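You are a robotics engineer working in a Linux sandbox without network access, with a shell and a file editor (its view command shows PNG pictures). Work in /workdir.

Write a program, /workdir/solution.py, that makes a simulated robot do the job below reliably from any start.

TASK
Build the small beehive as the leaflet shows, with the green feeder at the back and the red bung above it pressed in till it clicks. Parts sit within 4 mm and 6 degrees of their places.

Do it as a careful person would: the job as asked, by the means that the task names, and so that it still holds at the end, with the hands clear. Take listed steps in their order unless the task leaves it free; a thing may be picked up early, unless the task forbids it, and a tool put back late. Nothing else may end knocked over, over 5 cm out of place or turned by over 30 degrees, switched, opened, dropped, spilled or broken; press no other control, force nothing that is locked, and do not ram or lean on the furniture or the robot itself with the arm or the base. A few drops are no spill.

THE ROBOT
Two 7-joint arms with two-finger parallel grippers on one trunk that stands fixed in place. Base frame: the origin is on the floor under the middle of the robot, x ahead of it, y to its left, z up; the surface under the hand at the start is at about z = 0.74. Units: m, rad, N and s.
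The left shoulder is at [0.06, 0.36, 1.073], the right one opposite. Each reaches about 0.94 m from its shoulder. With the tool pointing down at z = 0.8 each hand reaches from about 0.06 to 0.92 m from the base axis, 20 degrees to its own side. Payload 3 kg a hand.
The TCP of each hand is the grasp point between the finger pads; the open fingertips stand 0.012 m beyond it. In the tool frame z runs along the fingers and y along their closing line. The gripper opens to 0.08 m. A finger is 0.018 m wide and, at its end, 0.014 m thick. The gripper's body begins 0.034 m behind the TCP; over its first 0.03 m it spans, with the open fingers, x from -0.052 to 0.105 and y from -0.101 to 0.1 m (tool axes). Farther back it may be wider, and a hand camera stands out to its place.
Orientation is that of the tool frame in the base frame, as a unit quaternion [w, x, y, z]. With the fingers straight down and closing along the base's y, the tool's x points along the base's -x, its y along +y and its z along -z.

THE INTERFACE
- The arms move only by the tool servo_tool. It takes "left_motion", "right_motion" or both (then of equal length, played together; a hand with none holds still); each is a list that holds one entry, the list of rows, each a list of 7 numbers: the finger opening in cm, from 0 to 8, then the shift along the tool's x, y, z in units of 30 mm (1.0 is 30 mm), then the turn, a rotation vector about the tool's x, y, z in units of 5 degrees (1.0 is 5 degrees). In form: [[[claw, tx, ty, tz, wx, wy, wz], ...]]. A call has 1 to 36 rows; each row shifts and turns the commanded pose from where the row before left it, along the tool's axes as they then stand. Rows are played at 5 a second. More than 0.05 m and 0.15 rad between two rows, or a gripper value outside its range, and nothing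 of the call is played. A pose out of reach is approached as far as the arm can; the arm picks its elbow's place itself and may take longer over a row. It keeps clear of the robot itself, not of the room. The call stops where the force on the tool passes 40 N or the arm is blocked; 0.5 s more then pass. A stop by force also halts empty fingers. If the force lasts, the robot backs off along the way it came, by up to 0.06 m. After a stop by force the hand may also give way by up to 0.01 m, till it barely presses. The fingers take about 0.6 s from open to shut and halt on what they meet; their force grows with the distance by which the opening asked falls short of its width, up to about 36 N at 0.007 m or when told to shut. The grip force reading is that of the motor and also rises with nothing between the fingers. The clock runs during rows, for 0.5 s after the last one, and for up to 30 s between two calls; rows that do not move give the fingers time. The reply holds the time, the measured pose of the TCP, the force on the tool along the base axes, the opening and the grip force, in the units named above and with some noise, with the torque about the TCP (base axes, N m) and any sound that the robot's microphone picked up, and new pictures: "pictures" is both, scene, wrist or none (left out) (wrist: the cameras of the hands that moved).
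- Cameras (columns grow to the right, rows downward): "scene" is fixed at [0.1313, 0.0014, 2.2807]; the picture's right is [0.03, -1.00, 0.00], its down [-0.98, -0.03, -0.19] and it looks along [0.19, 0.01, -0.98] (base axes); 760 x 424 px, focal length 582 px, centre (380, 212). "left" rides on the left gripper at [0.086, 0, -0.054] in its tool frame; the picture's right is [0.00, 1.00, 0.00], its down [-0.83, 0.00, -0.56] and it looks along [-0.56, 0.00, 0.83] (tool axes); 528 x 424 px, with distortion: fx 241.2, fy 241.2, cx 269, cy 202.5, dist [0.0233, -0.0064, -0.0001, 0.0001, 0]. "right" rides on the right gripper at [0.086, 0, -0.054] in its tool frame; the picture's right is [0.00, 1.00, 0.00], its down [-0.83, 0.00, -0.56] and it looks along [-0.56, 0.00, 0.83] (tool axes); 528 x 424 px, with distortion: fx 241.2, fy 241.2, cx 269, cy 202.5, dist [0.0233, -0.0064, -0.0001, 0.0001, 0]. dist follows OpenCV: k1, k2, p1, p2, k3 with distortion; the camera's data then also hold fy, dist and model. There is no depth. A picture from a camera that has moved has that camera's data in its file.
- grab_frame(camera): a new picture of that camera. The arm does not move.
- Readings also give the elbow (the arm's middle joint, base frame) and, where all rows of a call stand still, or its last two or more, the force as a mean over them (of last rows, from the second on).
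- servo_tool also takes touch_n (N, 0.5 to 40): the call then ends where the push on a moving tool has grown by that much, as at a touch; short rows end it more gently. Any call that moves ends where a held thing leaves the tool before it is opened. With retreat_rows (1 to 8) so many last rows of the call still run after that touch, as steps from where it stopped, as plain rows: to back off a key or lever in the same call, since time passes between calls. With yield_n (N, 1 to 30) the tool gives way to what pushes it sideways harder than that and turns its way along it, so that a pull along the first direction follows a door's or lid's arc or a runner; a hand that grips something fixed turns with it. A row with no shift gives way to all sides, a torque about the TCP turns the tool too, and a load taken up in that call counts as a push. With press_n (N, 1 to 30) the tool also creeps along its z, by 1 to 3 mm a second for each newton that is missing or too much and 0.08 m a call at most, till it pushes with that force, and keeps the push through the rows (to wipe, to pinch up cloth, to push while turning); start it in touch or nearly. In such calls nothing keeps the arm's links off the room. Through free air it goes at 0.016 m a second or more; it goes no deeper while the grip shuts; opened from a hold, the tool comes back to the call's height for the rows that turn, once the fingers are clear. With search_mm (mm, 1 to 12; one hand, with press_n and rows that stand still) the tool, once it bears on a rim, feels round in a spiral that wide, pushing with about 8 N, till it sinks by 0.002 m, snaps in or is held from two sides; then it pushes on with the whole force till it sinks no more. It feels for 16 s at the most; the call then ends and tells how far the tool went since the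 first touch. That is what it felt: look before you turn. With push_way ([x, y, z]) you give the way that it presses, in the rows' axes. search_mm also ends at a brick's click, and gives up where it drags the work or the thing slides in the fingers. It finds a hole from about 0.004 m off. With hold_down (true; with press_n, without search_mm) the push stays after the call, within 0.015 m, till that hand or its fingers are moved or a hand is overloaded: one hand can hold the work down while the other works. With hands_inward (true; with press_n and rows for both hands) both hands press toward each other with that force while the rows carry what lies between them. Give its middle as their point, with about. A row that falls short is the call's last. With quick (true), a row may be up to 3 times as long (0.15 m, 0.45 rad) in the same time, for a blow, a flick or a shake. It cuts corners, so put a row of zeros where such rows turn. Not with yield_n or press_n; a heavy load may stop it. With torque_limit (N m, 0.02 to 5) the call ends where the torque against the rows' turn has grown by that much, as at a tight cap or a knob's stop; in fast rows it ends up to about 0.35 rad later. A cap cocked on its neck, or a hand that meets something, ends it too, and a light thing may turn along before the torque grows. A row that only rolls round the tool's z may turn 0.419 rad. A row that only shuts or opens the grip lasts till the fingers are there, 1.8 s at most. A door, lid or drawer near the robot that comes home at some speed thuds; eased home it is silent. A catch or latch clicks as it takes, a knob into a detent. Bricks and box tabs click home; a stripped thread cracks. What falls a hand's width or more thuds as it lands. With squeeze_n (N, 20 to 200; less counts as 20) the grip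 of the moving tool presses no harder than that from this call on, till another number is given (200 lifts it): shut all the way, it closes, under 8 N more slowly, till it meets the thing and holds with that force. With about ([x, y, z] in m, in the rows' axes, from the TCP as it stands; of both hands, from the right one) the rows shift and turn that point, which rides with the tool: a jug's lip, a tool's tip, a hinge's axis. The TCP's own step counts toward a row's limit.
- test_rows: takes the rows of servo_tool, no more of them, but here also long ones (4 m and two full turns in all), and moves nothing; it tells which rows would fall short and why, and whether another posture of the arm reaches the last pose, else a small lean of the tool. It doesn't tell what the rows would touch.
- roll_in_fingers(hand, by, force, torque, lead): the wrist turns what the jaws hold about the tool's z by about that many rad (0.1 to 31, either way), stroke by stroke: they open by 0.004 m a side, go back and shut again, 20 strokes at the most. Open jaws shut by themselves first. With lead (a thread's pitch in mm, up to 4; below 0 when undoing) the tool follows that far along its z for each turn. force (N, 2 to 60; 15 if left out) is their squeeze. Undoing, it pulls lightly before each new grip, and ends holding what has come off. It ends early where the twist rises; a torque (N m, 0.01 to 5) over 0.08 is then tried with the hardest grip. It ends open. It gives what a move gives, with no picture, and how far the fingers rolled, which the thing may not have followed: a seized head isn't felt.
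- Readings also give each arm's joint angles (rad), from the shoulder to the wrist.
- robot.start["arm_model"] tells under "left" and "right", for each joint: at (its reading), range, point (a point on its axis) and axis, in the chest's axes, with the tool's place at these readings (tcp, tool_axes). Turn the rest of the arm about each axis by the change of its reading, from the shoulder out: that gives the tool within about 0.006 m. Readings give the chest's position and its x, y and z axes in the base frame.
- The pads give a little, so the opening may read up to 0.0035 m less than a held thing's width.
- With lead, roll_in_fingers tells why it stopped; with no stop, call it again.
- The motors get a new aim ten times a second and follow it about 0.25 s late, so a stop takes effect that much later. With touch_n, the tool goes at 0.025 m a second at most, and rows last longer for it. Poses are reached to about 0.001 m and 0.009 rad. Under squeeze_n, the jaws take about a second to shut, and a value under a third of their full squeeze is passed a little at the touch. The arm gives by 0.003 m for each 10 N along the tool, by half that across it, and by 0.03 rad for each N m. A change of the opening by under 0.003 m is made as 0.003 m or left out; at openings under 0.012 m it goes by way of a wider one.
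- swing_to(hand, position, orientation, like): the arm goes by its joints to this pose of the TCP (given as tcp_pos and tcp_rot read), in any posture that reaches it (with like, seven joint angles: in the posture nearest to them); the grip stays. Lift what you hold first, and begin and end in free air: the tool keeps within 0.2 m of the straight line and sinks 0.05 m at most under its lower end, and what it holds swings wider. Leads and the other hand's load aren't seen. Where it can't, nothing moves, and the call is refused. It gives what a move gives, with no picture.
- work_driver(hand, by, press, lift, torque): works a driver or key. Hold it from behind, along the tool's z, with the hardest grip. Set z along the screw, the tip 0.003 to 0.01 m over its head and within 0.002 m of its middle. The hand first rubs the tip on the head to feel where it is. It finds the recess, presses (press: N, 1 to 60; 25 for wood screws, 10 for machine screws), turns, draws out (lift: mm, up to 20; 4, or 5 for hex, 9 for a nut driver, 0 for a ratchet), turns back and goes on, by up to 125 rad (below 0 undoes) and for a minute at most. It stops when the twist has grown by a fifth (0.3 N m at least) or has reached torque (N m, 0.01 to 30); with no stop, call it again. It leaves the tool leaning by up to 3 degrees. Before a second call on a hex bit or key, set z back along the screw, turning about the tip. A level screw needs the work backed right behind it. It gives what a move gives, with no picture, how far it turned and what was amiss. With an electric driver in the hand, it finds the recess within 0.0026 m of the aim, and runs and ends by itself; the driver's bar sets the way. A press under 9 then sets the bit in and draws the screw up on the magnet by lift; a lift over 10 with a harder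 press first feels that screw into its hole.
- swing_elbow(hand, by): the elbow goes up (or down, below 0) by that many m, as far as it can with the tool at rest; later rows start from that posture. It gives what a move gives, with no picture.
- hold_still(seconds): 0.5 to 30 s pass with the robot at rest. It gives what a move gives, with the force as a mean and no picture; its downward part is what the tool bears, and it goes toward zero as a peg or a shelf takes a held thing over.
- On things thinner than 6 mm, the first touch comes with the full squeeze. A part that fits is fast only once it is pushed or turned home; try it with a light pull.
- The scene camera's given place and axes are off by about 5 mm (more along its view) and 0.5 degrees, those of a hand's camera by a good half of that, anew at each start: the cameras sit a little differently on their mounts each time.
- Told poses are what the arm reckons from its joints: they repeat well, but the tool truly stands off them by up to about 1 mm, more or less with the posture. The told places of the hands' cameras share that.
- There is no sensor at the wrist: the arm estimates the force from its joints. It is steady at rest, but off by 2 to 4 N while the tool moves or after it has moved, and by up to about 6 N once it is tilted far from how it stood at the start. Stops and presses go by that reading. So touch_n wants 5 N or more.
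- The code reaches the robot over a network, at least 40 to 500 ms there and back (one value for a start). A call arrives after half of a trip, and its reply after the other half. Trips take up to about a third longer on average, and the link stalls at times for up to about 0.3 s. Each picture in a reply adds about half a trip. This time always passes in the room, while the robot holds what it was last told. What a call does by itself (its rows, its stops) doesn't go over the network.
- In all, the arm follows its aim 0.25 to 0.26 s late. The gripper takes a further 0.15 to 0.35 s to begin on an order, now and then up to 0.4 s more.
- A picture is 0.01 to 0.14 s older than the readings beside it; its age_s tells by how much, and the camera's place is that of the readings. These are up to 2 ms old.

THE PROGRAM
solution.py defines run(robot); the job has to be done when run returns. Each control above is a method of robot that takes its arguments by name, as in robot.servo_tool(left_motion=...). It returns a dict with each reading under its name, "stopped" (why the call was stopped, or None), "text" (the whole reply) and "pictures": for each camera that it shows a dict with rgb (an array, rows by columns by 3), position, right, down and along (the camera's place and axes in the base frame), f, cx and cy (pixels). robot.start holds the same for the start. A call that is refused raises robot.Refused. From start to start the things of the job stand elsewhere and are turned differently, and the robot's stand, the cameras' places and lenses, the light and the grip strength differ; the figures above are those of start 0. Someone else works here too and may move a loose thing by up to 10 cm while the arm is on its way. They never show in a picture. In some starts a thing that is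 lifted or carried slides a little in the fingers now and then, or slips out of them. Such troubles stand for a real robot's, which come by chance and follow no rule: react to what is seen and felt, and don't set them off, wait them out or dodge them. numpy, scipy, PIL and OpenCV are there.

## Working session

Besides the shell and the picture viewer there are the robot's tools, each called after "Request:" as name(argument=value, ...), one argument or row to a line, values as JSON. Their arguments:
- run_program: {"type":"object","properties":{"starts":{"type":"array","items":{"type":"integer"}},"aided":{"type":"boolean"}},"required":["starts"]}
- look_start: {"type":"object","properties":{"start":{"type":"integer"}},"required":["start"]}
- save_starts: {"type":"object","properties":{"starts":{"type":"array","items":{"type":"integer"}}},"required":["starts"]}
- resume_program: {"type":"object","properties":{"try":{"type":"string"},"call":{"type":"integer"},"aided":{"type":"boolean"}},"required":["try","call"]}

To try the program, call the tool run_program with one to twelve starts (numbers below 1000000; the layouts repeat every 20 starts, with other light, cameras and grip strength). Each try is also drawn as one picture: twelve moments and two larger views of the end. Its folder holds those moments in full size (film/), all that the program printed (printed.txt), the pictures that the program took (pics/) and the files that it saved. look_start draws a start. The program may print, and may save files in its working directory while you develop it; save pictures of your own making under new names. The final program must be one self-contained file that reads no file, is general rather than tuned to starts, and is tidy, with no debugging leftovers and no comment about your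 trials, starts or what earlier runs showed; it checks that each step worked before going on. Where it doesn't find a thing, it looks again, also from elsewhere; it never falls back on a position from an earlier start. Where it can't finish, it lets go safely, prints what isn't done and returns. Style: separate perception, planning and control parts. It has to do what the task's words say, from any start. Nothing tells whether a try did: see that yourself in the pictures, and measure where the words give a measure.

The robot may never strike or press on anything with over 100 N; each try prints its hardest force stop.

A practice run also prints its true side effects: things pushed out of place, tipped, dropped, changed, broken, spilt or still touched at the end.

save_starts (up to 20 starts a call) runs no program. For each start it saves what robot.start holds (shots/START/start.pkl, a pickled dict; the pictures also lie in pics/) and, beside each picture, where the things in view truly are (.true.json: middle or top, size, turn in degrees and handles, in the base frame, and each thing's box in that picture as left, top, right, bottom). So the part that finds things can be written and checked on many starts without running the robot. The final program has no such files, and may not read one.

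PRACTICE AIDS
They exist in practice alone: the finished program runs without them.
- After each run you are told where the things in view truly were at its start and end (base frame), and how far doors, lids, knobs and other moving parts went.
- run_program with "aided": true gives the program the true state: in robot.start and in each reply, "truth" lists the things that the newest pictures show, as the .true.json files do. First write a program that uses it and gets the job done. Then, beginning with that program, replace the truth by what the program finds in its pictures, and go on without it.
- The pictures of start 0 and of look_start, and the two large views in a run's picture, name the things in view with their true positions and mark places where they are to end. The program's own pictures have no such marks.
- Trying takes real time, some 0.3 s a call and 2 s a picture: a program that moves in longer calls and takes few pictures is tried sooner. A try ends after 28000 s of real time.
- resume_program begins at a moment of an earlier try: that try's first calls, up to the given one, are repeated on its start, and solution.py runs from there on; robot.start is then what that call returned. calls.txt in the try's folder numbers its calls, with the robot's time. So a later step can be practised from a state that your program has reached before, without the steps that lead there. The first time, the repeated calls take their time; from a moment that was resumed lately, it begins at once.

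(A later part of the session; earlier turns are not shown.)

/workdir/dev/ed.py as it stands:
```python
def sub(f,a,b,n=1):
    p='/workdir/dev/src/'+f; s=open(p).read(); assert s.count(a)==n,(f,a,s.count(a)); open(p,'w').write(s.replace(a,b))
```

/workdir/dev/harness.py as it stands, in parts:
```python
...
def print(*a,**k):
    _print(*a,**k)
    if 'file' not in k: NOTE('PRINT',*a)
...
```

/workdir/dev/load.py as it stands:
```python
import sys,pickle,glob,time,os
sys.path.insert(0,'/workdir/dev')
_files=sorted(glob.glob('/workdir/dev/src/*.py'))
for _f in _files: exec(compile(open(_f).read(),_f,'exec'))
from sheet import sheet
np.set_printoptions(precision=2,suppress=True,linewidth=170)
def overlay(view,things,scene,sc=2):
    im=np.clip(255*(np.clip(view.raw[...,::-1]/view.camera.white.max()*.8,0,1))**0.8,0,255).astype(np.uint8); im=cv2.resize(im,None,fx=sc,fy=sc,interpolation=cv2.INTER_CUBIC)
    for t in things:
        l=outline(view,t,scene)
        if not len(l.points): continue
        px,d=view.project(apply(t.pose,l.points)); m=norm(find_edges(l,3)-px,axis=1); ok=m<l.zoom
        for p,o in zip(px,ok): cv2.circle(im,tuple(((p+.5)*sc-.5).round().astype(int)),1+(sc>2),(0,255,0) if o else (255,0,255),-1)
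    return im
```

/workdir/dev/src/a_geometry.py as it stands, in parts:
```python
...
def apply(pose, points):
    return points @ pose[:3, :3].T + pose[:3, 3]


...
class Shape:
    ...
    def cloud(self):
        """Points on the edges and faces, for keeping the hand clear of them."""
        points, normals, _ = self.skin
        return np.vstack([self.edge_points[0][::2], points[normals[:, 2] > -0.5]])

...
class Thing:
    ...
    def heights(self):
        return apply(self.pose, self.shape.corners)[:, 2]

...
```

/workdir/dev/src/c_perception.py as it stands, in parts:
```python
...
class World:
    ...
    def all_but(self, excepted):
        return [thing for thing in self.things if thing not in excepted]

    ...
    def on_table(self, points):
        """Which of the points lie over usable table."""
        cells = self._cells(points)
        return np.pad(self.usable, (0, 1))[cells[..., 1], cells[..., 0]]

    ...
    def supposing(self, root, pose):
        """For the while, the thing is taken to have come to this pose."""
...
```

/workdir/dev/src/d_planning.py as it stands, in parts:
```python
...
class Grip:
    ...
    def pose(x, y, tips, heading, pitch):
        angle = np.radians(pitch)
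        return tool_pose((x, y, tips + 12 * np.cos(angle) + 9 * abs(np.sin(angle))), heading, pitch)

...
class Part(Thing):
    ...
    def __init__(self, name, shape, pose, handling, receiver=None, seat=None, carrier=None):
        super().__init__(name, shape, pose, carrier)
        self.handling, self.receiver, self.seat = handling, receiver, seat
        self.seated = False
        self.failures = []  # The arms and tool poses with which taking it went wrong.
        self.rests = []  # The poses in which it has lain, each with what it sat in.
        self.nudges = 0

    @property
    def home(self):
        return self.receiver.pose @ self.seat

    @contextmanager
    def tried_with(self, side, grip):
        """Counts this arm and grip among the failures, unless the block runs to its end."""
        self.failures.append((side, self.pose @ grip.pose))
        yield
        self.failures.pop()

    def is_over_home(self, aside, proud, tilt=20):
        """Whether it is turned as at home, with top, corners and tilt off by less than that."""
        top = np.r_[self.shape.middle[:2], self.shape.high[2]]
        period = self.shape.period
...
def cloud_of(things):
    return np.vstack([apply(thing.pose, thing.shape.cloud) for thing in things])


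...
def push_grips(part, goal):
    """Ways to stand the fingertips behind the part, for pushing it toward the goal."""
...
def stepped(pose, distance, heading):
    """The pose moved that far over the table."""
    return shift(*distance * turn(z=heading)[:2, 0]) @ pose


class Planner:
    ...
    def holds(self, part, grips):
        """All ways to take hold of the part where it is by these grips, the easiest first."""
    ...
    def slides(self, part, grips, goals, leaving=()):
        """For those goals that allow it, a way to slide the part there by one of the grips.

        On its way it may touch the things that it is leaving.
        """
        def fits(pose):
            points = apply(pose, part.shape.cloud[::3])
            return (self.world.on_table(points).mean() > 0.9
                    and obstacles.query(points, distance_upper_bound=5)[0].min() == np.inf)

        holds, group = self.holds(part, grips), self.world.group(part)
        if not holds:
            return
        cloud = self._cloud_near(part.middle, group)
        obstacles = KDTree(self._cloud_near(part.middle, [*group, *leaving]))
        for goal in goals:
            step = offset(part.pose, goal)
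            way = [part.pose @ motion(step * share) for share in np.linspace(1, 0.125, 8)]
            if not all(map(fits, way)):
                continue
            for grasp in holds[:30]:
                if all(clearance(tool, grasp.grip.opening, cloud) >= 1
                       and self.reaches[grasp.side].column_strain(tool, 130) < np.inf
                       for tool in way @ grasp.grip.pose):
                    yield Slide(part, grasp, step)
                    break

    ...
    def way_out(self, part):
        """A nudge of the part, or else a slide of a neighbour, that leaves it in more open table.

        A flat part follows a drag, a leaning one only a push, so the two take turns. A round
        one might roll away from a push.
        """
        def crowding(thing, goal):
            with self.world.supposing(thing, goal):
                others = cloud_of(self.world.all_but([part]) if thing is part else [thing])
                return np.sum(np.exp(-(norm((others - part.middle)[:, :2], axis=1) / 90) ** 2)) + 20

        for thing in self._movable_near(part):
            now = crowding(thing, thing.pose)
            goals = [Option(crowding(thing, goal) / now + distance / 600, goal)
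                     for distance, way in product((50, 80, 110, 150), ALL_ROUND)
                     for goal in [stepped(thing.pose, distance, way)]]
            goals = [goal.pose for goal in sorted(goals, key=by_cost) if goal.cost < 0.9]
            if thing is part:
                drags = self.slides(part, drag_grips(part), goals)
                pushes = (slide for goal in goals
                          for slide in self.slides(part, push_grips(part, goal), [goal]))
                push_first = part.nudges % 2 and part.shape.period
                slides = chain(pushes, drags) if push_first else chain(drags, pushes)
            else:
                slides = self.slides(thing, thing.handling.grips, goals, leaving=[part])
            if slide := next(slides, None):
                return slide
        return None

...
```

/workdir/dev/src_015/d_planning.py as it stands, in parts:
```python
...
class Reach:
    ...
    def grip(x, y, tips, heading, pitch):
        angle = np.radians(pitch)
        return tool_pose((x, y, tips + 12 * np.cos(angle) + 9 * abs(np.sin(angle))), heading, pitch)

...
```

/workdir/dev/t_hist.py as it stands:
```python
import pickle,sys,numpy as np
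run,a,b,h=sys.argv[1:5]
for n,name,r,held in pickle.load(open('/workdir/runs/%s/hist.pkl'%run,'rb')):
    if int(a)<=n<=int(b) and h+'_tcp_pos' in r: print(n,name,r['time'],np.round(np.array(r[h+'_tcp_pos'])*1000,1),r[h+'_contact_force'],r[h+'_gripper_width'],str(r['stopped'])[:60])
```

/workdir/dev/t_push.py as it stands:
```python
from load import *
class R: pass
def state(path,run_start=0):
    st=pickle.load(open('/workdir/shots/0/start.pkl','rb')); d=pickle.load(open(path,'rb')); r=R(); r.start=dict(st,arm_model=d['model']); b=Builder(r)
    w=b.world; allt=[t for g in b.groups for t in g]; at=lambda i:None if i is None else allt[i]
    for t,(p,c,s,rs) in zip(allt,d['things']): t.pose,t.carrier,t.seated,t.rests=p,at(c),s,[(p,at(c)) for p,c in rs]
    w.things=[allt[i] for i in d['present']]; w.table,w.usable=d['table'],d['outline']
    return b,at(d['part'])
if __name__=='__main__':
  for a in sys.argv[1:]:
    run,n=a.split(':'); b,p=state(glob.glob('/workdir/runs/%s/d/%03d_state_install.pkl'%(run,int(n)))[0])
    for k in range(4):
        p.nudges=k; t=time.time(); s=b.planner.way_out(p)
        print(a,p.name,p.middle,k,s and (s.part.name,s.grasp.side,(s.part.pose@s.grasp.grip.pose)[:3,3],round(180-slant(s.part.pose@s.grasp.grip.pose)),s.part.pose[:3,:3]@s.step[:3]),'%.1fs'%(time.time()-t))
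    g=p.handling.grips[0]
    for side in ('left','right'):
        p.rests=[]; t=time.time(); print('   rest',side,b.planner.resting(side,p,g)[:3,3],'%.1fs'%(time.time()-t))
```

```bash
cd /workdir/dev; grep -v "short \[" ../runs/050_start521/log.txt | grep -E "way_out|fallen|stop|PRINT" | cut -c1-220; python t_hist.py 050_start521 250 262 left; python dump.py 3 $(ls ../runs/050_start521/d/*fallen* | sed -n '2p;$p')
```

```text
237    0 way_out comb frame ('comb frame', 'left', 0, array([-16.4, -25.5,  28.8]), 30, array([ 28.5, 106.3,   0. ]), array([ 0.,  0., -0.])) 2.9s
250  681 fallen comb frame True [654.7 225.9 779.3] 146 13.1s
250  681 way_out comb frame ('comb frame', 'left', 0, array([80.8,  9.2, 65.1]), 30, array([-77.8,  77.8,  -0. ]), array([-0., -0., -0.])) 5.2s
262  744 fallen comb frame True [596.6 241.6 773.9] 131 14.5s
262  744 way_out comb frame ('comb frame', 'left', 0, array([ -0.1, -26.5,  19.6]), 30, array([ 75. , 129.9,   0. ]), array([0., 0., 0.])) 2.6s
277  808 fallen comb frame True [597.2 241.6 774.7] 131 11.8s
277  808 way_out comb frame ('comb frame', 'left', 0, array([  0.2, -25.9,  20.5]), 30, array([ 75. , 129.9,   0. ]), array([ 0., -0., -0.])) 14.3s
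292  882 fallen comb frame True [597.7 241.6 774.6] 131 11.3s
292  882 way_out comb frame ('comb frame', 'left', 0, array([ 26.6, -22.6,  47.6]), 0, array([ 75. , 129.9,  -0. ]), array([ 0., -0.,  0.])) 2.8s
306  943 fallen comb frame True [598.2 241.3 774.3] 131 11.5s
306  943 PRINT Trouble: there is no room to take the comb frame.
314  976 fallen comb frame True [598.3 241.3 774.7] 131 11.3s
314  976 way_out comb frame ('comb frame', 'left', 0, array([  0.3, -25.9,  20.4]), 30, array([ 75. , 129.9,   0. ]), array([-0., -0.,  0.])) 13.7s
319 1020   stop left stopped in row 3 (left hand): the force on the tool passed its limit at 40 N (the readings are from after the stop) [0.5997, 0.2452, 0.7964] [-1.5, 1.9, -0.9] []
329 1043 fallen comb frame True [596.3 238.1 774.7] 131 12.1s
329 1043 way_out comb frame ('comb frame', 'left', 0, array([ 17.6, -25.6,  41. ]), 15, array([ 75. , 129.9,  -0. ]), array([ 0., -0., -0.])) 2.7s
345 1107 fallen comb frame True [596.6 237.9 774.5] 131 11.7s
345 1107 way_out comb frame ('comb frame', 'left', 0, array([  8.2, -23.3,  36.7]), 30, array([ 75. , 129.9,   0. ]), array([0., 0., 0.])) 14.9s
360 1182 fallen comb frame True [596.8 237.7 774.8] 131 11.8s
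360 1182 way_out comb frame ('comb frame', 'left', 0, array([  9.5, -24.8,  47.9]), 15, array([ 75. , 129.9,  -0. ]), array([ 0., -0., -0.])) 3.0s
379 1251 fallen comb frame True [597.  237.3 774.2] 131 11.6s
379 1251 way_out comb frame ('comb frame', 'left', 0, array([  8.4, -23.7,  56.3]), 0, array([ 75. , 129.9,   0. ]), array([-0., -0.,  0.])) 14.6s
398 1331 fallen comb frame True [597.7 237.4 774.5] 131 11.8s
398 1331 PRINT Trouble: there is no room to take the comb frame.
398 1331 PRINT Stopped gave up on the comb frame
251 servo_tool 707.4 [736.6 231.8 942.6] [-4.7, 0.9, -0.2] 0.0 None
252 servo_tool 715.4 [736.1 230.9 777.6] [-3.8, 1.8, -1.6] 0.0 None
253 servo_tool 717.3 [735.7 231.2 758. ] [-3.5, 1.8, -1.3] 0.0 None
254 servo_tool 722.9 [659.1 310.2 758.1] [-2.5, 0.6, -1.9] 0.0 None
255 servo_tool 725.2 [659.2 310.1 798.7] [-3.6, 1.9, -1.3] 0.0 None
256 servo_tool 729.4 [658.8 310.3 941.8] [-3.0, 1.7, -1.7] 0.0801 None
257 servo_tool 733.6 [ 746.1  245.2 1044. ] [-3.1, 2.2, -0.5] 0.0801 None
259 servo_tool 738.7 [ 604.9  305.6 1043.6] [-2.7, 2.0, -1.2] 0.0801 None
261 servo_tool 743.8 [ 598.1  151.8 1043.6] [-2.2, 0.6, -1.1] 0.0801 None
```

View /workdir/v/a.png

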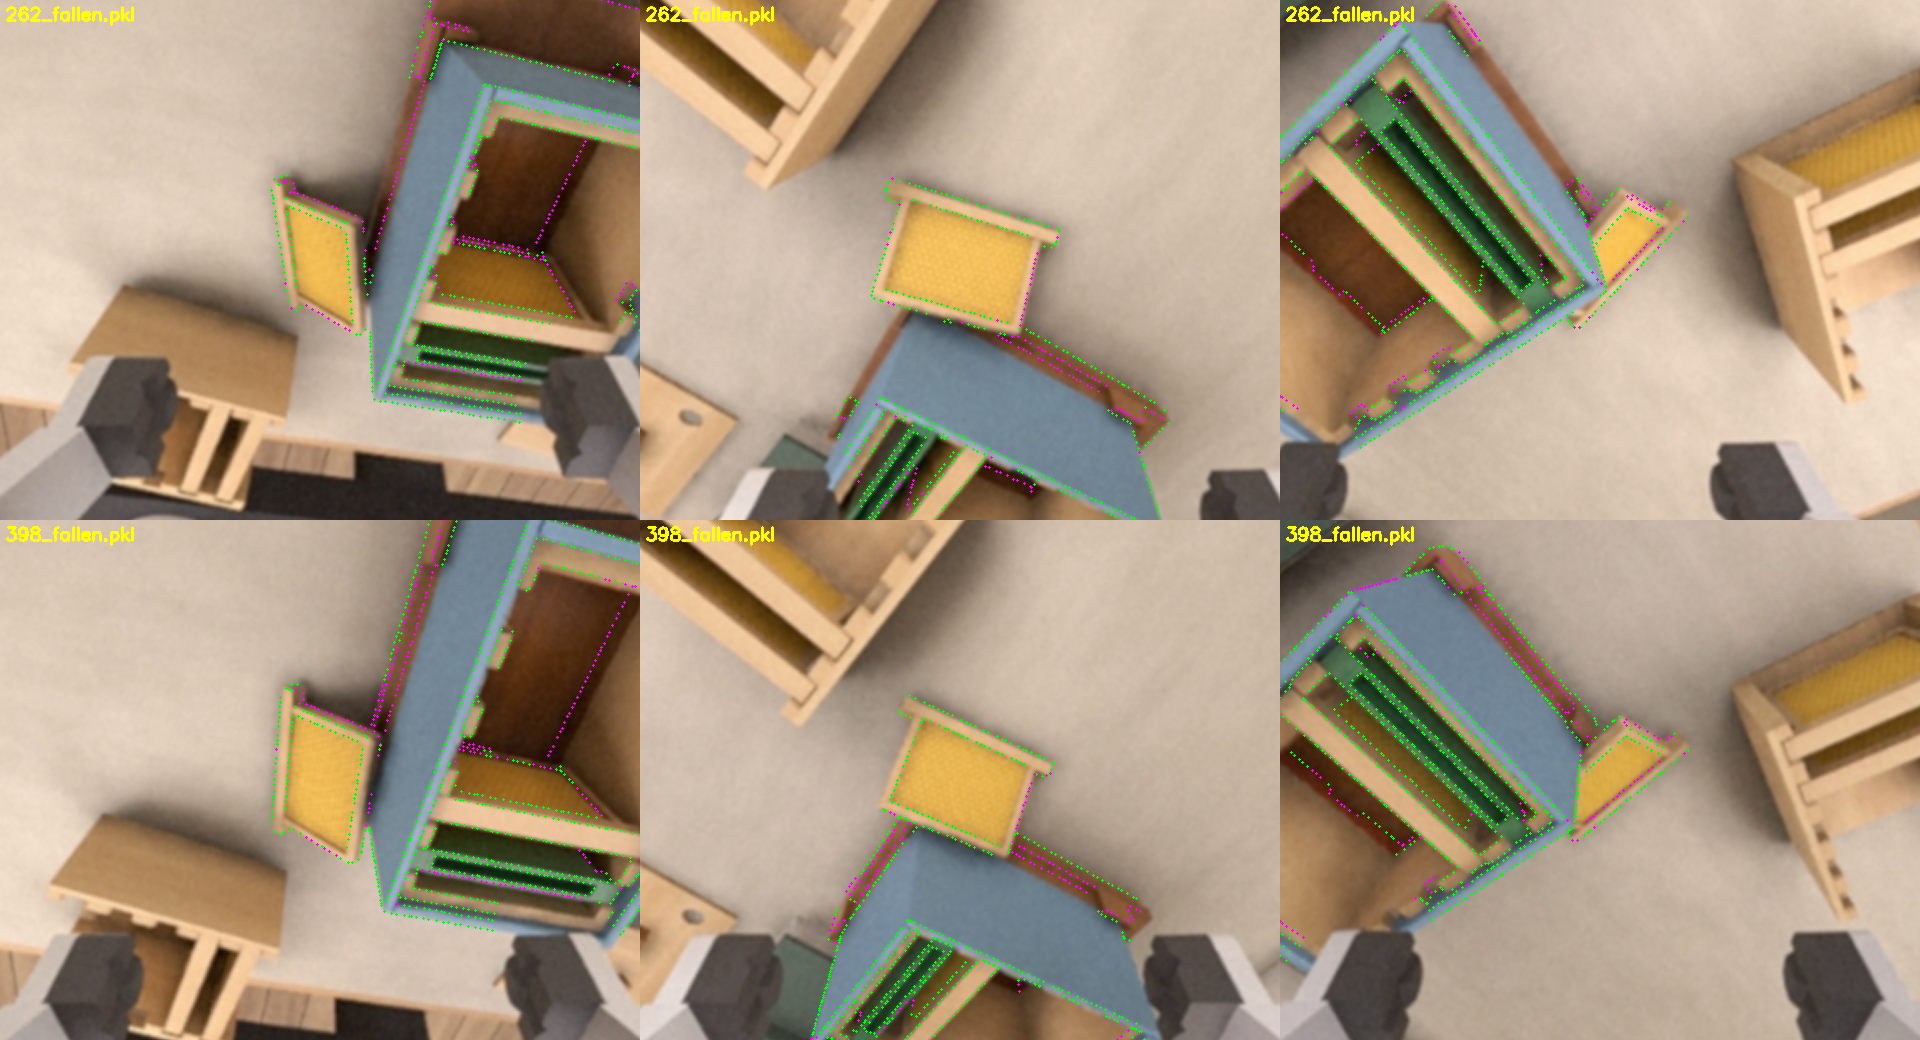

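```bash
cd /workdir/dev; ls ../runs/050_start521/d | grep state | tr '\n' ' '; cat > t_push2.py <<'E'
from t_push import *
b,p=state(glob.glob('/workdir/runs/050_start521/d/314_state_install.pkl')[0]); P=b.planner; w=b.world
def crowding(goal):
    with w.supposing(p, goal):
        others = cloud_of(w.all_but([p])); return np.sum(np.exp(-(norm((others - p.middle)[:, :2], axis=1) / 90) ** 2)) + 20
now=crowding(p.pose); print(p.middle,p.heights.max())
for way in ALL_ROUND:
    g=stepped(p.pose,50,way); h=P.holds(p,push_grips(p,g))
    print(way,[round(crowding(stepped(p.pose,d,way))/now+d/600,2) for d in (50,80,110,150)],len(h),h and (p.pose@h[0].grip.pose)[:3,3],[bool(next(P.slides(p,push_grips(p,g),[stepped(p.pose,d,way)]),None)) for d in (30,50,80)] if h else '')
E
python t_push2.py
```

```text
237_state_install.pkl 243_state_find.pkl 255_state_find.pkl 268_state_find.pkl 283_state_find.pkl 298_state_find.pkl 306_state_find.pkl 314_state_install.pkl 320_state_find.pkl 337_state_find.pkl 351_state_find.pkl 366_state_find.pkl 387_state_find.pkl [598.3  241.33 774.73] 807.9145484073061
0 [np.float64(1.14), np.float64(1.15), np.float64(1.15), np.float64(1.13)] 0 [] 
15 [np.float64(0.94), np.float64(0.85), np.float64(0.77), np.float64(0.69)] 0 [] 
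30 [np.float64(0.77), np.float64(0.62), np.float64(0.51), np.float64(0.42)] 0 [] 
45 [np.float64(0.65), np.float64(0.47), np.float64(0.36), np.float64(0.32)] 0 [] 
60 [np.float64(0.57), np.float64(0.39), np.float64(0.3), np.float64(0.29)] 0 [] 
75 [np.float64(0.54), np.float64(0.37), np.float64(0.31), np.float64(0.31)] 0 [] 
90 [np.float64(0.54), np.float64(0.42), np.float64(0.38), np.float64(0.39)] 0 [] 
105 [np.float64(0.59), np.float64(0.52), np.float64(0.53), np.float64(0.58)] 0 [] 
120 [np.float64(0.66), np.float64(0.66), np.float64(0.75), np.float64(0.86)] 0 [] 
135 [np.float64(0.74), np.float64(0.81), np.float64(0.99), np.float64(1.2)] 3 [670.39 265.97 759.23] [False, False, False]
150 [np.float64(0.82), np.float64(0.94), np.float64(1.18), np.float64(1.49)] 12 [674.12 272.84 758.26] [False, False, False]
165 [np.float64(0.89), np.float64(0.99), np.float64(1.21), np.float64(1.53)] 10 [675.07 279.93 758.26] [False, False, False]
180 [np.float64(0.95), np.float64(0.99), np.float64(1.09), np.float64(1.23)] 18 [673.5  264.59 759.23] [False, False, False]
195 [np.float64(1.02), np.float64(0.97), np.float64(0.92), np.float64(0.84)] 26 [673.77 279.04 758.26] [False, False, False]
210 [np.float64(1.12), np.float64(1.02), np.float64(0.85), np.float64(0.64)] 82 [674.73 287.98 756.34] [False, False, False]
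225 [np.float64(1.25), np.float64(1.17), np.float64(0.98), np.float64(0.7)] 85 [660.4  308.48 756.34] [False, False, False]
240 [np.float64(1.41), np.float64(1.43), np.float64(1.31), np.float64(1.06)] 77 [633.68 311.86 756.34] [False, False, False]
255 [np.float64(1.58), np.float64(1.74), np.float64(1.76), np.float64(1.63)] 97 [610.05 305.75 756.34] [False, False, False]
270 [np.float64(1.71), np.float64(2.0), np.float64(2.15), np.float64(2.16)] 58 [621.97 306.32 756.34] [False, False, False]
285 [np.float64(1.78), np.float64(2.14), np.float64(2.35), np.float64(2.39)] 39 [613.66 301.27 756.34] [False, False, False]
300 [np.float64(1.77), np.float64(2.13), np.float64(2.32), np.float64(2.34)] 52 [604.9  302.31 756.34] [False, False, False]
315 [np.float64(1.68), np.float64(1.99), np.float64(2.15), np.float64(2.18)] 35 [590.78 301.02 756.34] [False, False, False]
330 [np.float64(1.53), np.float64(1.76), np.float64(1.89), np.float64(1.97)] 24 [614.38 307.33 756.34] [False, False, False]
345 [np.float64(1.34), np.float64(1.47), np.float64(1.55), np.float64(1.62)] 5 [594.34 301.57 756.34] [False, False, False]
```

```bash
cd /workdir/dev; python - <<'E'
exec(open('/workdir/dev/ed.py').read())
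sub('d_planning.py','''        On its way it may touch the things that it is leaving.
        """
        def fits(pose):
            points = apply(pose, part.shape.cloud[::3])
            return (self.world.on_table(points).mean() > 0.9
                    and obstacles.query(points, distance_upper_bound=5)[0].min() == np.inf)
''','''        On its way it may touch the things that it is leaving, and others no more than it does now.
        """
        def contacts(pose):
            points = apply(pose, part.shape.cloud[::3])
            return np.isfinite(obstacles.query(points, distance_upper_bound=5)[0]).sum()

        def fits(pose):
            return (self.world.on_table(apply(pose, part.shape.cloud[::3])).mean() > 0.9
                    and contacts(pose) <= 1.5 * contacts(part.pose))
''')
sub('d_planning.py','''                push_first = part.nudges % 2 and part.shape.period
                slides = chain(pushes, drags) if push_first else chain(drags, pushes)
''','''                slides = chain(pushes, drags) if part.leans else chain(drags, pushes)
''')
sub('d_planning.py','''        A flat part follows a drag, a leaning one only a push, so the two take turns. A round
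        one might roll away from a push.
''','''        A part that lies flat is dragged if it can be; one that leans follows only a push.
''')
sub('d_planning.py','''    @contextmanager
    def tried_with''','''    @property
    def leans(self):
        """Whether it rests on none of its faces; a round part lies well any way round."""
        return bool(self.shape.period) and np.abs(self.pose[2, :3]).max() < 0.94

    @contextmanager
    def tried_with''')
E
./build.sh; python t_push2.py | sed -n 10,15p | sed 's/np.float64//g'; python t_push.py 048_start521:237 050_start521:314 | grep -v rest
```

```text
2191 /workdir/solution.py
0
120 [(0.66), (0.66), (0.75), (0.86)] 0 [] 
135 [(0.74), (0.81), (0.99), (1.2)] 3 [670.39 265.97 759.23] [True, True, False]
150 [(0.82), (0.94), (1.18), (1.49)] 12 [674.12 272.84 758.26] [True, True, False]
165 [(0.89), (0.99), (1.21), (1.53)] 10 [675.07 279.93 758.26] [True, True, False]
180 [(0.95), (0.99), (1.09), (1.23)] 18 [673.5  264.59 759.23] [True, True, False]
195 [(1.02), (0.97), (0.92), (0.84)] 26 [673.77 279.04 758.26] [True, True, True]
048_start521:237 comb frame [654.   226.62 781.41] 0 ('comb frame', 'left', array([735.07, 231.28, 759.61]), 30, array([-77.78,  77.78,   0.  ])) 6.0s
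048_start521:237 comb frame [654.   226.62 781.41] 1 ('comb frame', 'left', array([735.07, 231.28, 759.61]), 30, array([-77.78,  77.78,   0.  ])) 5.8s
048_start521:237 comb frame [654.   226.62 781.41] 2 ('comb frame', 'left', array([735.07, 231.28, 759.61]), 30, array([-77.78,  77.78,   0.  ])) 5.8s
048_start521:237 comb frame [654.   226.62 781.41] 3 ('comb frame', 'left', array([735.07, 231.28, 759.61]), 30, array([-77.78,  77.78,   0.  ])) 5.9s
050_start521:314 comb frame [598.3  241.33 774.73] 0 ('comb frame', 'left', array([670.39, 265.97, 759.23]), 30, array([-35.36,  35.36,   0.  ])) 9.4s
050_start521:314 comb frame [598.3  241.33 774.73] 1 ('comb frame', 'left', array([670.39, 265.97, 759.23]), 30, array([-35.36,  35.36,   0.  ])) 9.4s
050_start521:314 comb frame [598.3  241.33 774.73] 2 ('comb frame', 'left', array([670.39, 265.97, 759.23]), 30, array([-35.36,  35.36,   0.  ])) 9.0s
050_start521:314 comb frame [598.3  241.33 774.73] 3 ('comb frame', 'left', array([670.39, 265.97, 759.23]), 30, array([-35.36,  35.36,   0.  ])) 8.9s
```

```bash
cd /workdir; ls dev; ls runs | tail -20; cat dev/build.sh; cat dev/sol_harness.py; wc -l dev/src/*.py
```

```text
X.pkl
__pycache__
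b_make.py
b_run.py
bench.pkl
build.sh
col.pkl
col2.pkl
colstat.py
ctl0.py
dims.py
dump.py
dump_old.py
ed.py
exp0.py
fallen.py
faults.py
geo.py
grade.py
harness.py
layouts.py
lib0.py
load.py
load_old.py
margins.py
mkstate.py
models.py
mont.py
new.pkl
new2.pkl
old.pkl
ov.py
plan
plan2
refit.py
resid.py
resume.py
resume_bung.py
resume_other.py
resume_part.py
seq.py
sheet.py
slide.pkl
slide2.pkl
slips.py
slips2.py
sol_harness.py
src
src_015
src_018
src_020
src_034
src_039
src_044
src_048
t_all.py
t_bung.py
t_bungsup.py
t_cage.py
t_cm.py
t_col.py
t_colour.py
t_colour2.py
t_dbg.py
t_dbg2.py
t_ent.py
t_full.py
t_gaps.py
t_held.py
t_hist.py
t_ho.py
t_hole.py
t_inhand.py
t_joints.py
t_leaf.py
t_moved.py
t_nom.py
t_out.py
t_own.py
t_pad.py
t_plan.py
t_press.py
t_push.py
t_push2.py
t_random.py
t_refind.py
t_room.py
t_shoved.py
t_slide.py
t_slide2.py
t_slide3.py
t_slide4.py
t_slide4b.py
t_slide4o.py
t_slide5.py
t_slipstat.py
t_survey.py
t_table.py
t_tilt.py
t_tip.py
t_tip2.py
t_tip3.py
t_view.py
t_wind.py
truth.py
variant
zoom.py
047_start512
047_start513
047_start514
047_start515
047_start516
047_start517
047_start518
047_start519
048_start520
048_start521
048_start522
048_start523
048_start524
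048_start525
048_start526
048_start527
048_start528
048_start529
049_start521
050_start521
#!/bin/bash
# concatenates the sources into the self-contained solution.py
cat /workdir/dev/src/*.py | grep -v 'NOTE(' > /workdir/solution.py
python -m py_compile /workdir/solution.py && wc -l /workdir/solution.py && awk 'length>100' /workdir/solution.py | wc -l
exec(compile(open('/workdir/dev/harness.py').read(),'/workdir/dev/harness.py','exec'))
   222 dev/src/a_geometry.py
   121 dev/src/b_shapes.py
   755 dev/src/c_perception.py
   479 dev/src/d_planning.py
   143 dev/src/e_control.py
   472 dev/src/f_job.py
  2192 total
```

```bash
cd /workdir; cat dev/src/f_job.py
```

```text
# ==========================================================================================
# The job
# ==========================================================================================

class Builder:
    """Looks the table over and builds the hive, checking each part before the next."""

    # Targets (x, y toward the arm's own side), distance, heading and pitch of the first looks.
    SURVEY = (((480, 450), 400, 0, -25), ((560, 380), 400, 70, -25), ((780, 280), 420, 0, -5),
              ((500, 200), 380, -90, -15), ((560, 30), 380, -140, -15), ((420, 150), 340, -45, -30))
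    # Turn and pitch of the views round a place, for a first look and for two further ones.
    ROUNDS = ((0, -5), (50, -22), (-50, -12))
    ATTEMPTS = 10

    def __init__(self, robot):
        self.robot, self.world = robot, World()
        self.arms = {side: Arm(robot, side) for side in ("left", "right")}
        self.planner = Planner({side: arm.reach for side, arm in self.arms.items()}, self.world)
        self.groups, self.parts = kit(self.world.table)
        self.floor, self.stand = self.groups[0][0], self.groups[2][0]
        self.stand_shift = np.zeros(3)

    def build(self):
        self.survey()
        if apply(inv(self.stand.pose), self.floor.middle)[1] > 0:
            # The stand is the same either way round; the comb nearest the hive is to go last.
            self.world.shove(self.stand, self.stand.pose @ turn(z=180))
        for part in self.parts:
            self.persist(part, self.install)
        self.persist(self.stand, self.put_back)

    def persist(self, part, step):
        """Tries the step till it works; after any trouble, frees the hands and looks afresh."""
        for attempt in range(self.ATTEMPTS):
            try:
                if attempt:
                    self.free_hands()
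                    self.find(part, variant=(attempt - 1) % len(self.ROUNDS))
                return step(part)
            except Trouble as trouble:
                print(f"Trouble: {trouble}.")
        raise Trouble(f"gave up on the {part.name}")

    # ---- Getting about ----

    def other(self, arm):
        return next(other for other in self.arms.values() if other is not arm)

    def go(self, arm, goal):
        """Takes the hand to the goal, once the other arm is out of its way."""
        other = self.other(arm)
        if arm.wound_up and not arm.held:
            self.park(arm)
        if min(distance_to_segment(other.middle, arm.middle, goal[:3, 3]),
               distance_to_segment(goal[:3, 3], other.reach.shoulder, other.middle)) < 195:
            if not other.held:
                self.park(other)
        self.travel(arm, goal)

    def travel(self, arm, goal):
        """Takes the hand up, across above everything, and down to the goal."""
        carried = [each.held for each in self.arms.values()]
        tops = [thing.heights.max() for thing in self.world.all_but(carried)]
        safe = max(tops, default=self.world.table + LEAFLET_HEIGHT) + 20

        def above(pose):
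            lowest = lowest_point(pose, arm.opening) - 10
            if arm.held:
                corners = apply(pose @ inv(arm.grip.pose), arm.held.shape.corners)
                lowest = min(lowest, corners[:, 2].min())
            return raised(pose, max(0.0, safe - lowest))

        stop = (above(arm.aim)[2, 3] > arm.aim[2, 3] + 5 and arm.move(above(arm.aim), stride=10)
                or arm.move(above(goal)))
        if not stop:
            arm.raise_elbow()
        if stop or above(goal)[2, 3] > goal[2, 3] and arm.feel(goal):
            raise Trouble(f"the {arm.side} hand met something on its way")

    def park(self, arm):
        parking = tool_pose((350, 580 * arm.reach.sign, self.world.table + 340), 0)
        if norm(arm.pose[:3, 3] - parking[:3, 3]) > 20:
            self.travel(arm, parking)
        if arm.wound_up and not arm.held:
            arm.unwind()

    # ---- Looking ----

    def snap(self, arm):
        picture = self.robot.grab_frame(camera=arm.side)["pictures"][arm.side]
        return View(picture, arm.camera, [arm.hand, self.other(arm).hand])

    def view_from(self, arm, pose):
        """A picture from that pose, or from as near to it as the arm gets."""
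        if norm(offset(arm.pose, pose)) > 25:
            with suppress(OutOfReach):
                self.travel(arm, pose)
        return self.snap(arm)

    def view_of(self, arm, target, distance, pitch, heading):
        """A picture of the target from a comfortable pose."""
        other = self.other(arm)
        return self.view_from(arm, self.planner.viewpoint(
            arm.side, target, distance, pitch, heading, (other.reach.shoulder, other.middle)))

    def side_view(self, arm, thing, distance=400):
        """A picture of the thing, and what stands on it, from that arm's side."""
        target = np.r_[thing.middle[:2], self.world.table + 120]
        return self.view_of(arm, target, distance, 12, -70 * arm.reach.sign)

    def grip_views(self, arm, part):
        """Pictures of a gripped part; the ends of a large one are seen only by the other hand."""
        views = [self.snap(arm)]
        if part.handling.hides:
            views.append(self.side_view(self.other(arm), part, distance=500))
            self.park(self.other(arm))
        return views

    def look_over_table(self, arm, variant):
        """Pictures of the arm's half of the table; each variant takes them from other places."""
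        sign, views = arm.reach.sign, []
        for each in (self.other(arm), arm):
            self.park(each)
        for (x, y), distance, heading, pitch in self.SURVEY:
            views.append(self.view_from(arm, viewpoint(
                (x, sign * y, self.world.table + 30), distance + 20 * variant,
                sign * (heading - 25 * variant), pitch)))
        self.park(arm)
        return views

    def look_round(self, arm, place, variant):
        """Pictures of a place from three sides; each variant takes them from other places."""
        target = np.r_[place[:2], self.world.table + 50]
        self.park(self.other(arm))
        arm.opening = 80
        if arm.wound_up:
            self.park(arm)
        turned, pitch = self.ROUNDS[variant]
        outward = arm.reach.neutral_heading(target) + turned
        return [self.view_of(arm, target, 360, pitch, outward + by) for by in (-110, 0, 110)]

    def survey(self):
        """Finds all things on the table, looking again from elsewhere if some are missing."""
        for variant in range(3):
            views = []
            for arm in self.arms.values():
                own = self.look_over_table(arm, variant)
                arm.camera.balance(own)
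                views += own
            unseen = self.world.discover(self.groups, views)
            needed = [t.name for t in unseen if isinstance(t, Part) or t is self.floor]
            if not needed:
                self.world.things = self.world.all_but(unseen)
                return
        raise Trouble("could not find: " + ", ".join(needed))

    def find(self, thing, variant=0):
        """Looks afresh for a thing and its neighbours: where it was last, then everywhere."""
        free = [arm for arm in self.arms.values() if not arm.held]
        nearest = min(free, key=lambda arm: norm(arm.reach.shoulder - thing.middle))
        views = self.look_round(nearest, thing.middle, variant)
        if not self.recognise(thing, views, 230):
            views += [view for arm in free for view in self.look_over_table(arm, variant)]
            if not self.recognise(thing, views, 2000):
                raise Trouble(f"the {thing.name} is nowhere to be seen")

    def recognise(self, thing, views, radius):
        """Corrects the places of the thing and of its neighbours; True if it is seen."""
        world = self.world
        carried = [arm.held for arm in self.arms.values()]
        for root in world.things:
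            if (not root.carrier and root is not thing and root not in carried
                    and norm(root.middle - thing.middle) < 250):
                world.locate(root, views, None) or world.locate(root, views, 130)
        if thing is self.floor or thing is self.stand:
            return world.locate(thing, views, radius)
        seats = [thing.pose, thing.home, *(pose for pose, _ in thing.rests)]
        seats = [seat for seat in seats if norm((seat - thing.pose)[:2, 3]) < 100]
        if not world.locate_fallen(thing, views, radius, seats):
            return False
        thing.carrier = next((carrier for pose, carrier in [(thing.home, self.floor), *thing.rests]
                              if norm((pose - thing.pose)[:3, 3]) < 30), None)
        return True

    def gauge_hive(self, arm, tool):
        """Measures the hive with the empty hand, from above that pose of the tool."""
        arm.opening = 80
        for variant in range(3):
            before = self.floor.pose
            self.go(arm, raised(tool, 90))
            if self.world.measure_hive(self.floor, [self.snap(arm)]) >= World.FOUND:
                return
            self.find(self.floor, variant)
            tool = self.floor.pose @ inv(before) @ tool
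        raise Trouble("the hive could not be measured")

    # ---- Taking and leaving a part ----

    def hover(self, part, grasp):
        """Takes a close look from above the grasp; True if the part lies as that was planned."""
        arm, planned = self.arms[grasp.side], part.pose
        arm.opening = 80
        with part.tried_with(arm.side, grasp.grip):
            self.go(arm, raised(part.pose @ grasp.grip.pose, 125))
            if not self.world.locate(part, [self.snap(arm)], 130):
                raise Trouble(f"the {part.name} is not where it was")
        return norm(offset(planned, part.pose)) < 5

    def approach(self, part):
        """Brings a hand over the part; returns its arm and the grip to take."""
        for _ in range(5):
            grasp = self.choose_grasp(part)
            if self.hover(part, grasp):
                return self.arms[grasp.side], grasp.grip
        raise Trouble(f"the {part.name} was never twice in the same place")

    def seize(self, arm, part, grip, opening):
        """Closes the hovering hand on the part, and checks the grip by feel and by sight."""
        tool = part.pose @ grip.pose
        arm.set_fingers(opening)
        if arm.feel(tool @ shift(z=-22)) or arm.feel(tool):
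            problem = "the hand met something on its way"
        else:
            arm.set_fingers(0)
            centred = inv(grip.pose)
            centred[[0, 2], 3] = (inv(arm.pose) @ part.pose)[[0, 2], 3]
            part.pose = arm.pose @ centred
            if abs(arm.width - grip.width) > 2.5:
                problem = f"the fingers closed to {arm.width:.0f} mm"
            elif (not self.other(arm).held
                  and self.world.belies_grip(part, arm.pose, self.grip_views(arm, part))):
                problem = "it is not seen in the fingers as it should be"
            else:
                return arm.hold(part, grip)
        part.pose = tool @ inv(grip.pose)
        arm.set_fingers(opening)
        arm.move(arm.aim @ shift(z=-40), stride=8)
        raise Trouble(f"could not take the {part.name}: {problem}")

    def let_go(self, arm):
        """Opens the hand and draws it back along the fingers."""
        arm.held = None
        arm.set_fingers(arm.grip.opening)
        arm.move(arm.aim @ shift(z=-40), stride=8)

    def choose_grasp(self, part):
        """Plans how to take the part, first moving things apart if there is no room."""
        for _ in range(5):
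            if grasp := self.planner.grasp(part):
                return grasp
            slide = self.planner.room_for(part) or self.planner.way_out(part)
            if not slide:
                break
            if slide.grasp.grip.width:
                self.slide(*slide)
            else:
                self.nudge(*slide)
        raise Trouble(f"there is no room to take the {part.name}")

    def take(self, part):
        """Lifts the part; returns the arm that holds it by a grip fit for seating it."""
        if part.handling.hides:
            grasp = self.choose_grasp(part)
            placing = self.planner.placing(grasp.side, part, grasp.grip)
            self.gauge_hive(self.arms[grasp.side], part.home @ placing.symmetry @ grasp.grip.pose)
        arm, grip = self.approach(part)
        rest = part.pose, part.carrier
        with part.tried_with(arm.side, grip):
            self.seize(arm, part, grip, grip.opening)
            if part.carrier is not self.floor:
                part.rests.append(rest)
            part.carrier = None
            if arm.feel(raised(arm.aim, 25), force=20):
                raise Trouble(f"the {part.name} caught on something")
            for handovers in range(Planner.HANDOVERS, 0, -1):
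                if not self.planner.placing(arm.side, part, grip):
                    arm, grip = self.hand_over(arm, part, grip, handovers)
        return arm

    def hand_over(self, giver, part, grip, handovers):
        """Passes a part that had fallen over to the other hand; returns that and its grip."""
        taker, plan = self.other(giver), self.planner.handover(giver.side, part, grip, handovers)
        if not plan:
            raise Trouble(f"the {part.name} cannot be passed from hand to hand")
        self.park(taker)
        self.travel(giver, plan.pose @ giver.grip.pose)
        taker.opening = 80
        taker.move(part.pose @ plan.grasp.grip.pose @ shift(z=-110))
        views = [self.snap(giver), self.snap(taker)]
        turns = range(-30, 31, 3) if part.shape.period else ()
        if self.world.measure_grip(part, giver.pose, views, turns=turns) < 0.4:
            raise Trouble(f"the {part.name} is not seen in the fingers")
        giver.hold(part, giver.grip)
        self.seize(taker, part, plan.grasp.grip, plan.grasp.grip.width + Planner.HANDOVER_OPENING)
        self.let_go(giver)
        giver.move(giver.aim @ shift(z=-70))
        self.park(giver)
        return taker, plan.grasp.grip

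    def free_hands(self):
        """Sets down any part that is held, as near to the planned place as the hand gets."""
        for arm in self.arms.values():
            if part := arm.held:
                tool = self.planner.resting(arm.side, part, arm.grip)
                with suppress(Trouble):
                    self.go(arm, raised(tool, part.handling.entry + 16))
            if arm.held:
                arm.feel(raised(arm.aim, tool[2, 3] - arm.aim[2, 3] - 1), force=7)
                self.let_go(arm)

    # ---- Making room ----

    def slide(self, part, grasp, step):
        """Grips the part and slides it over the table, unless it lies otherwise than planned."""
        if not self.hover(part, grasp):
            return
        arm, start = self.arms[grasp.side], part.pose
        with part.tried_with(arm.side, grasp.grip):
            self.seize(arm, part, grasp.grip, grasp.grip.opening)
        arm.held = None
        try:
            arm.feel(start @ motion(step) @ arm.grip.pose, force=20)
        finally:
            self.world.shove(part, arm.pose @ inv(arm.grip.pose))
            if part is self.stand:
                self.stand_shift += part.pose[:3, 3] - start[:3, 3]
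            self.let_go(arm)

    def nudge(self, part, grasp, step):
        """Drags or pushes the part with the closed fingertips, and looks how far it went."""
        arm, tool = self.arms[grasp.side], part.pose @ grasp.grip.pose
        part.nudges += 1
        arm.opening = 0
        self.go(arm, raised(tool, 20))
        touched = arm.feel(raised(tool, self.world.table + 3 - lowest_point(tool, 0)), force=6)
        if arm.pose[2, 3] < tool[2, 3] + 4:
            if touched:
                arm.move(raised(arm.aim, -3))
            arm.feel(about(part.pose, motion(step)) @ arm.aim, force=20)
        arm.move(raised(arm.aim, 40), stride=8)
        self.find(part)

    def put_back(self, stand):
        """Undoes the slides of the frame stand, as far as there is room."""
        for _ in range(3):
            goals = [shift(*-share * self.stand_shift) @ stand.pose
                     for share in (1, 0.85, 0.7, 0.5)]
            slide = next(self.planner.slides(stand, stand.handling.grips, goals), None)
            if norm(self.stand_shift) > 15 and slide:
                self.slide(*slide)
        if norm(self.stand_shift) > 40:
            raise Trouble("the frame stand is not back in its place")

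    # ---- Seating a part ----

    def check_hive(self, arm, part, view):
        """Corrects the hive's place while the arm holds the part over it; False if it had moved."""
        if part.handling.hides:
            if not self.world.has_moved(self.floor, self.side_view(self.other(arm), self.floor)):
                return True
        elif self.world.measure_hive(self.floor, [view]) >= World.FOUND:
            return True
        self.find(self.floor)
        return False

    def line_up(self, arm, part, height, slips, turns):
        """Holds the part that far above its seat and measures both; returns how to seat it."""
        for _ in range(5):
            placing = self.planner.placing(arm.side, part, arm.grip, slack=4)
            if not placing:
                raise Trouble(f"the {part.name} cannot be seated as it is held")
            goal = raised(part.home @ placing.symmetry, height)
            if norm(goal[:2, 3] - part.pose[:2, 3]) > 15:
                self.go(arm, goal @ arm.grip.pose)
            else:
                arm.feel(goal @ arm.grip.pose)
            view = self.snap(arm)
            if self.world.measure_grip(part, arm.pose, [view], slips, turns) < 0.4:
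                raise Trouble(f"the {part.name} is not seen in the fingers")
            arm.hold(part, arm.grip)
            if not self.check_hive(arm, part, view):
                height = part.handling.entry + 16
            elif norm(offset(raised(part.home @ placing.symmetry, height), part.pose)) < 10:
                return self.planner.placing(arm.side, part, arm.grip, slack=4) or placing
        raise Trouble(f"the {part.name} could not be lined up with its seat")

    def seat(self, arm, part):
        """Lowers the held part into its seat, again and a little aside if it hangs up.

        One that keeps hanging up close above its seat is left there for the chamfers to guide.
        """
        handling, height, slips, turns = part.handling, part.handling.entry + 16, (), ()
        for aside in ((0, 0), (0, 0), (1, 0), (-1, 0), (0, 1), (0, -1), None):
            placing = self.line_up(arm, part, height, slips, turns)
            tool = part.home @ shift(*aside or ()) @ placing.symmetry @ arm.grip.pose
            if not arm.feel(raised(tool, handling.snug + 4), force=7):
                arm.feel(raised(tool, placing.short or -1.0), force=7)
            allowed = placing.short + (9 if handling is BUNG else 4.5) if aside else 21
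            height = arm.pose[2, 3] - tool[2, 3]
            NOTE("  lowered", part.name, offset(tool, arm.pose), placing.short)
            if part.shape.period:  # The touch may have moved it in the fingers.
                slips, turns = (4, -4), (4, -4, 8, -8)
            if height < allowed:
                self.world.measure_grip(part, arm.pose, [self.snap(arm)], turns=turns)
                if part.is_over_home(4, allowed + 1):
                    return
                arm.hold(part, arm.grip)
            height = max(height, handling.snug) + 14
            arm.feel(raised(arm.aim, height - arm.pose[2, 3] + tool[2, 3]), force=20)
        raise Trouble(f"the {part.name} would not go into its seat")

    def inspect(self, arm, part, pose):
        """Looks from above and from the side how a part lies that should be at this pose."""
        arm.opening = 80
        views = [self.view_from(arm, raised(arm.aim, 80)),
                 self.side_view(self.other(arm), self.floor)]
        part.pose, part.carrier = pose, self.floor
        self.world.measure_hive(self.floor, views)
        if self.world.measure_landed(part, views, [part.pose]) < 0.4:
            raise Trouble(f"the {part.name} is not seen in its place")

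    def press(self, part):
        """Presses the part with the closed fingertips; it must click, unless it was home before."""
        side, tool = self.planner.pressing(part)
        arm = self.arms[side]
        arm.opening = 0
        self.go(arm, raised(tool, 25))
        touched = arm.feel(raised(tool, -3), force=6)
        was_home = arm.pose[2, 3] < tool[2, 3] + 2.5
        clicked = touched and arm.press_home()
        arm.move(raised(tool, 40), stride=5)
        self.inspect(arm, part, part.home)
        if not (clicked or was_home and part.is_over_home(2, 2)):
            raise Trouble(f"the {part.name} did not click")

    def install(self, part):
        """Brings the part from wherever it is into its place."""
        pressed = part.handling is BUNG
        leeway = (5, 11, 6) if pressed else (3, 4)
        if not part.is_over_home(*leeway):
            arm = self.take(part)
            self.seat(arm, part)
            self.let_go(arm)
            self.inspect(arm, part, raised(part.home, 5 if pressed else 0))
        if pressed and part.is_over_home(*leeway):
            self.press(part)
        if not part.is_over_home(3, 4):
            raise Trouble(f"the {part.name} does not sit in its place")
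        part.seated, part.carrier = True, self.floor

    def withdraw(self):
        """Lets go of anything still held and takes both hands clear."""
        for _ in range(3):
            with suppress(Trouble):
                self.free_hands()
                for arm in self.arms.values():
                    self.park(arm)
                return


def run(robot):
    builder = Builder(robot)
    try:
        builder.build()
        print("The hive is built.")
    except Trouble as trouble:
        left = [part.name for part in builder.parts if not part.seated]
        print(f"Stopped: {trouble}. Not done: {', '.join(left) or 'putting the frame stand back'}.")
    finally:
        builder.withdraw()
```

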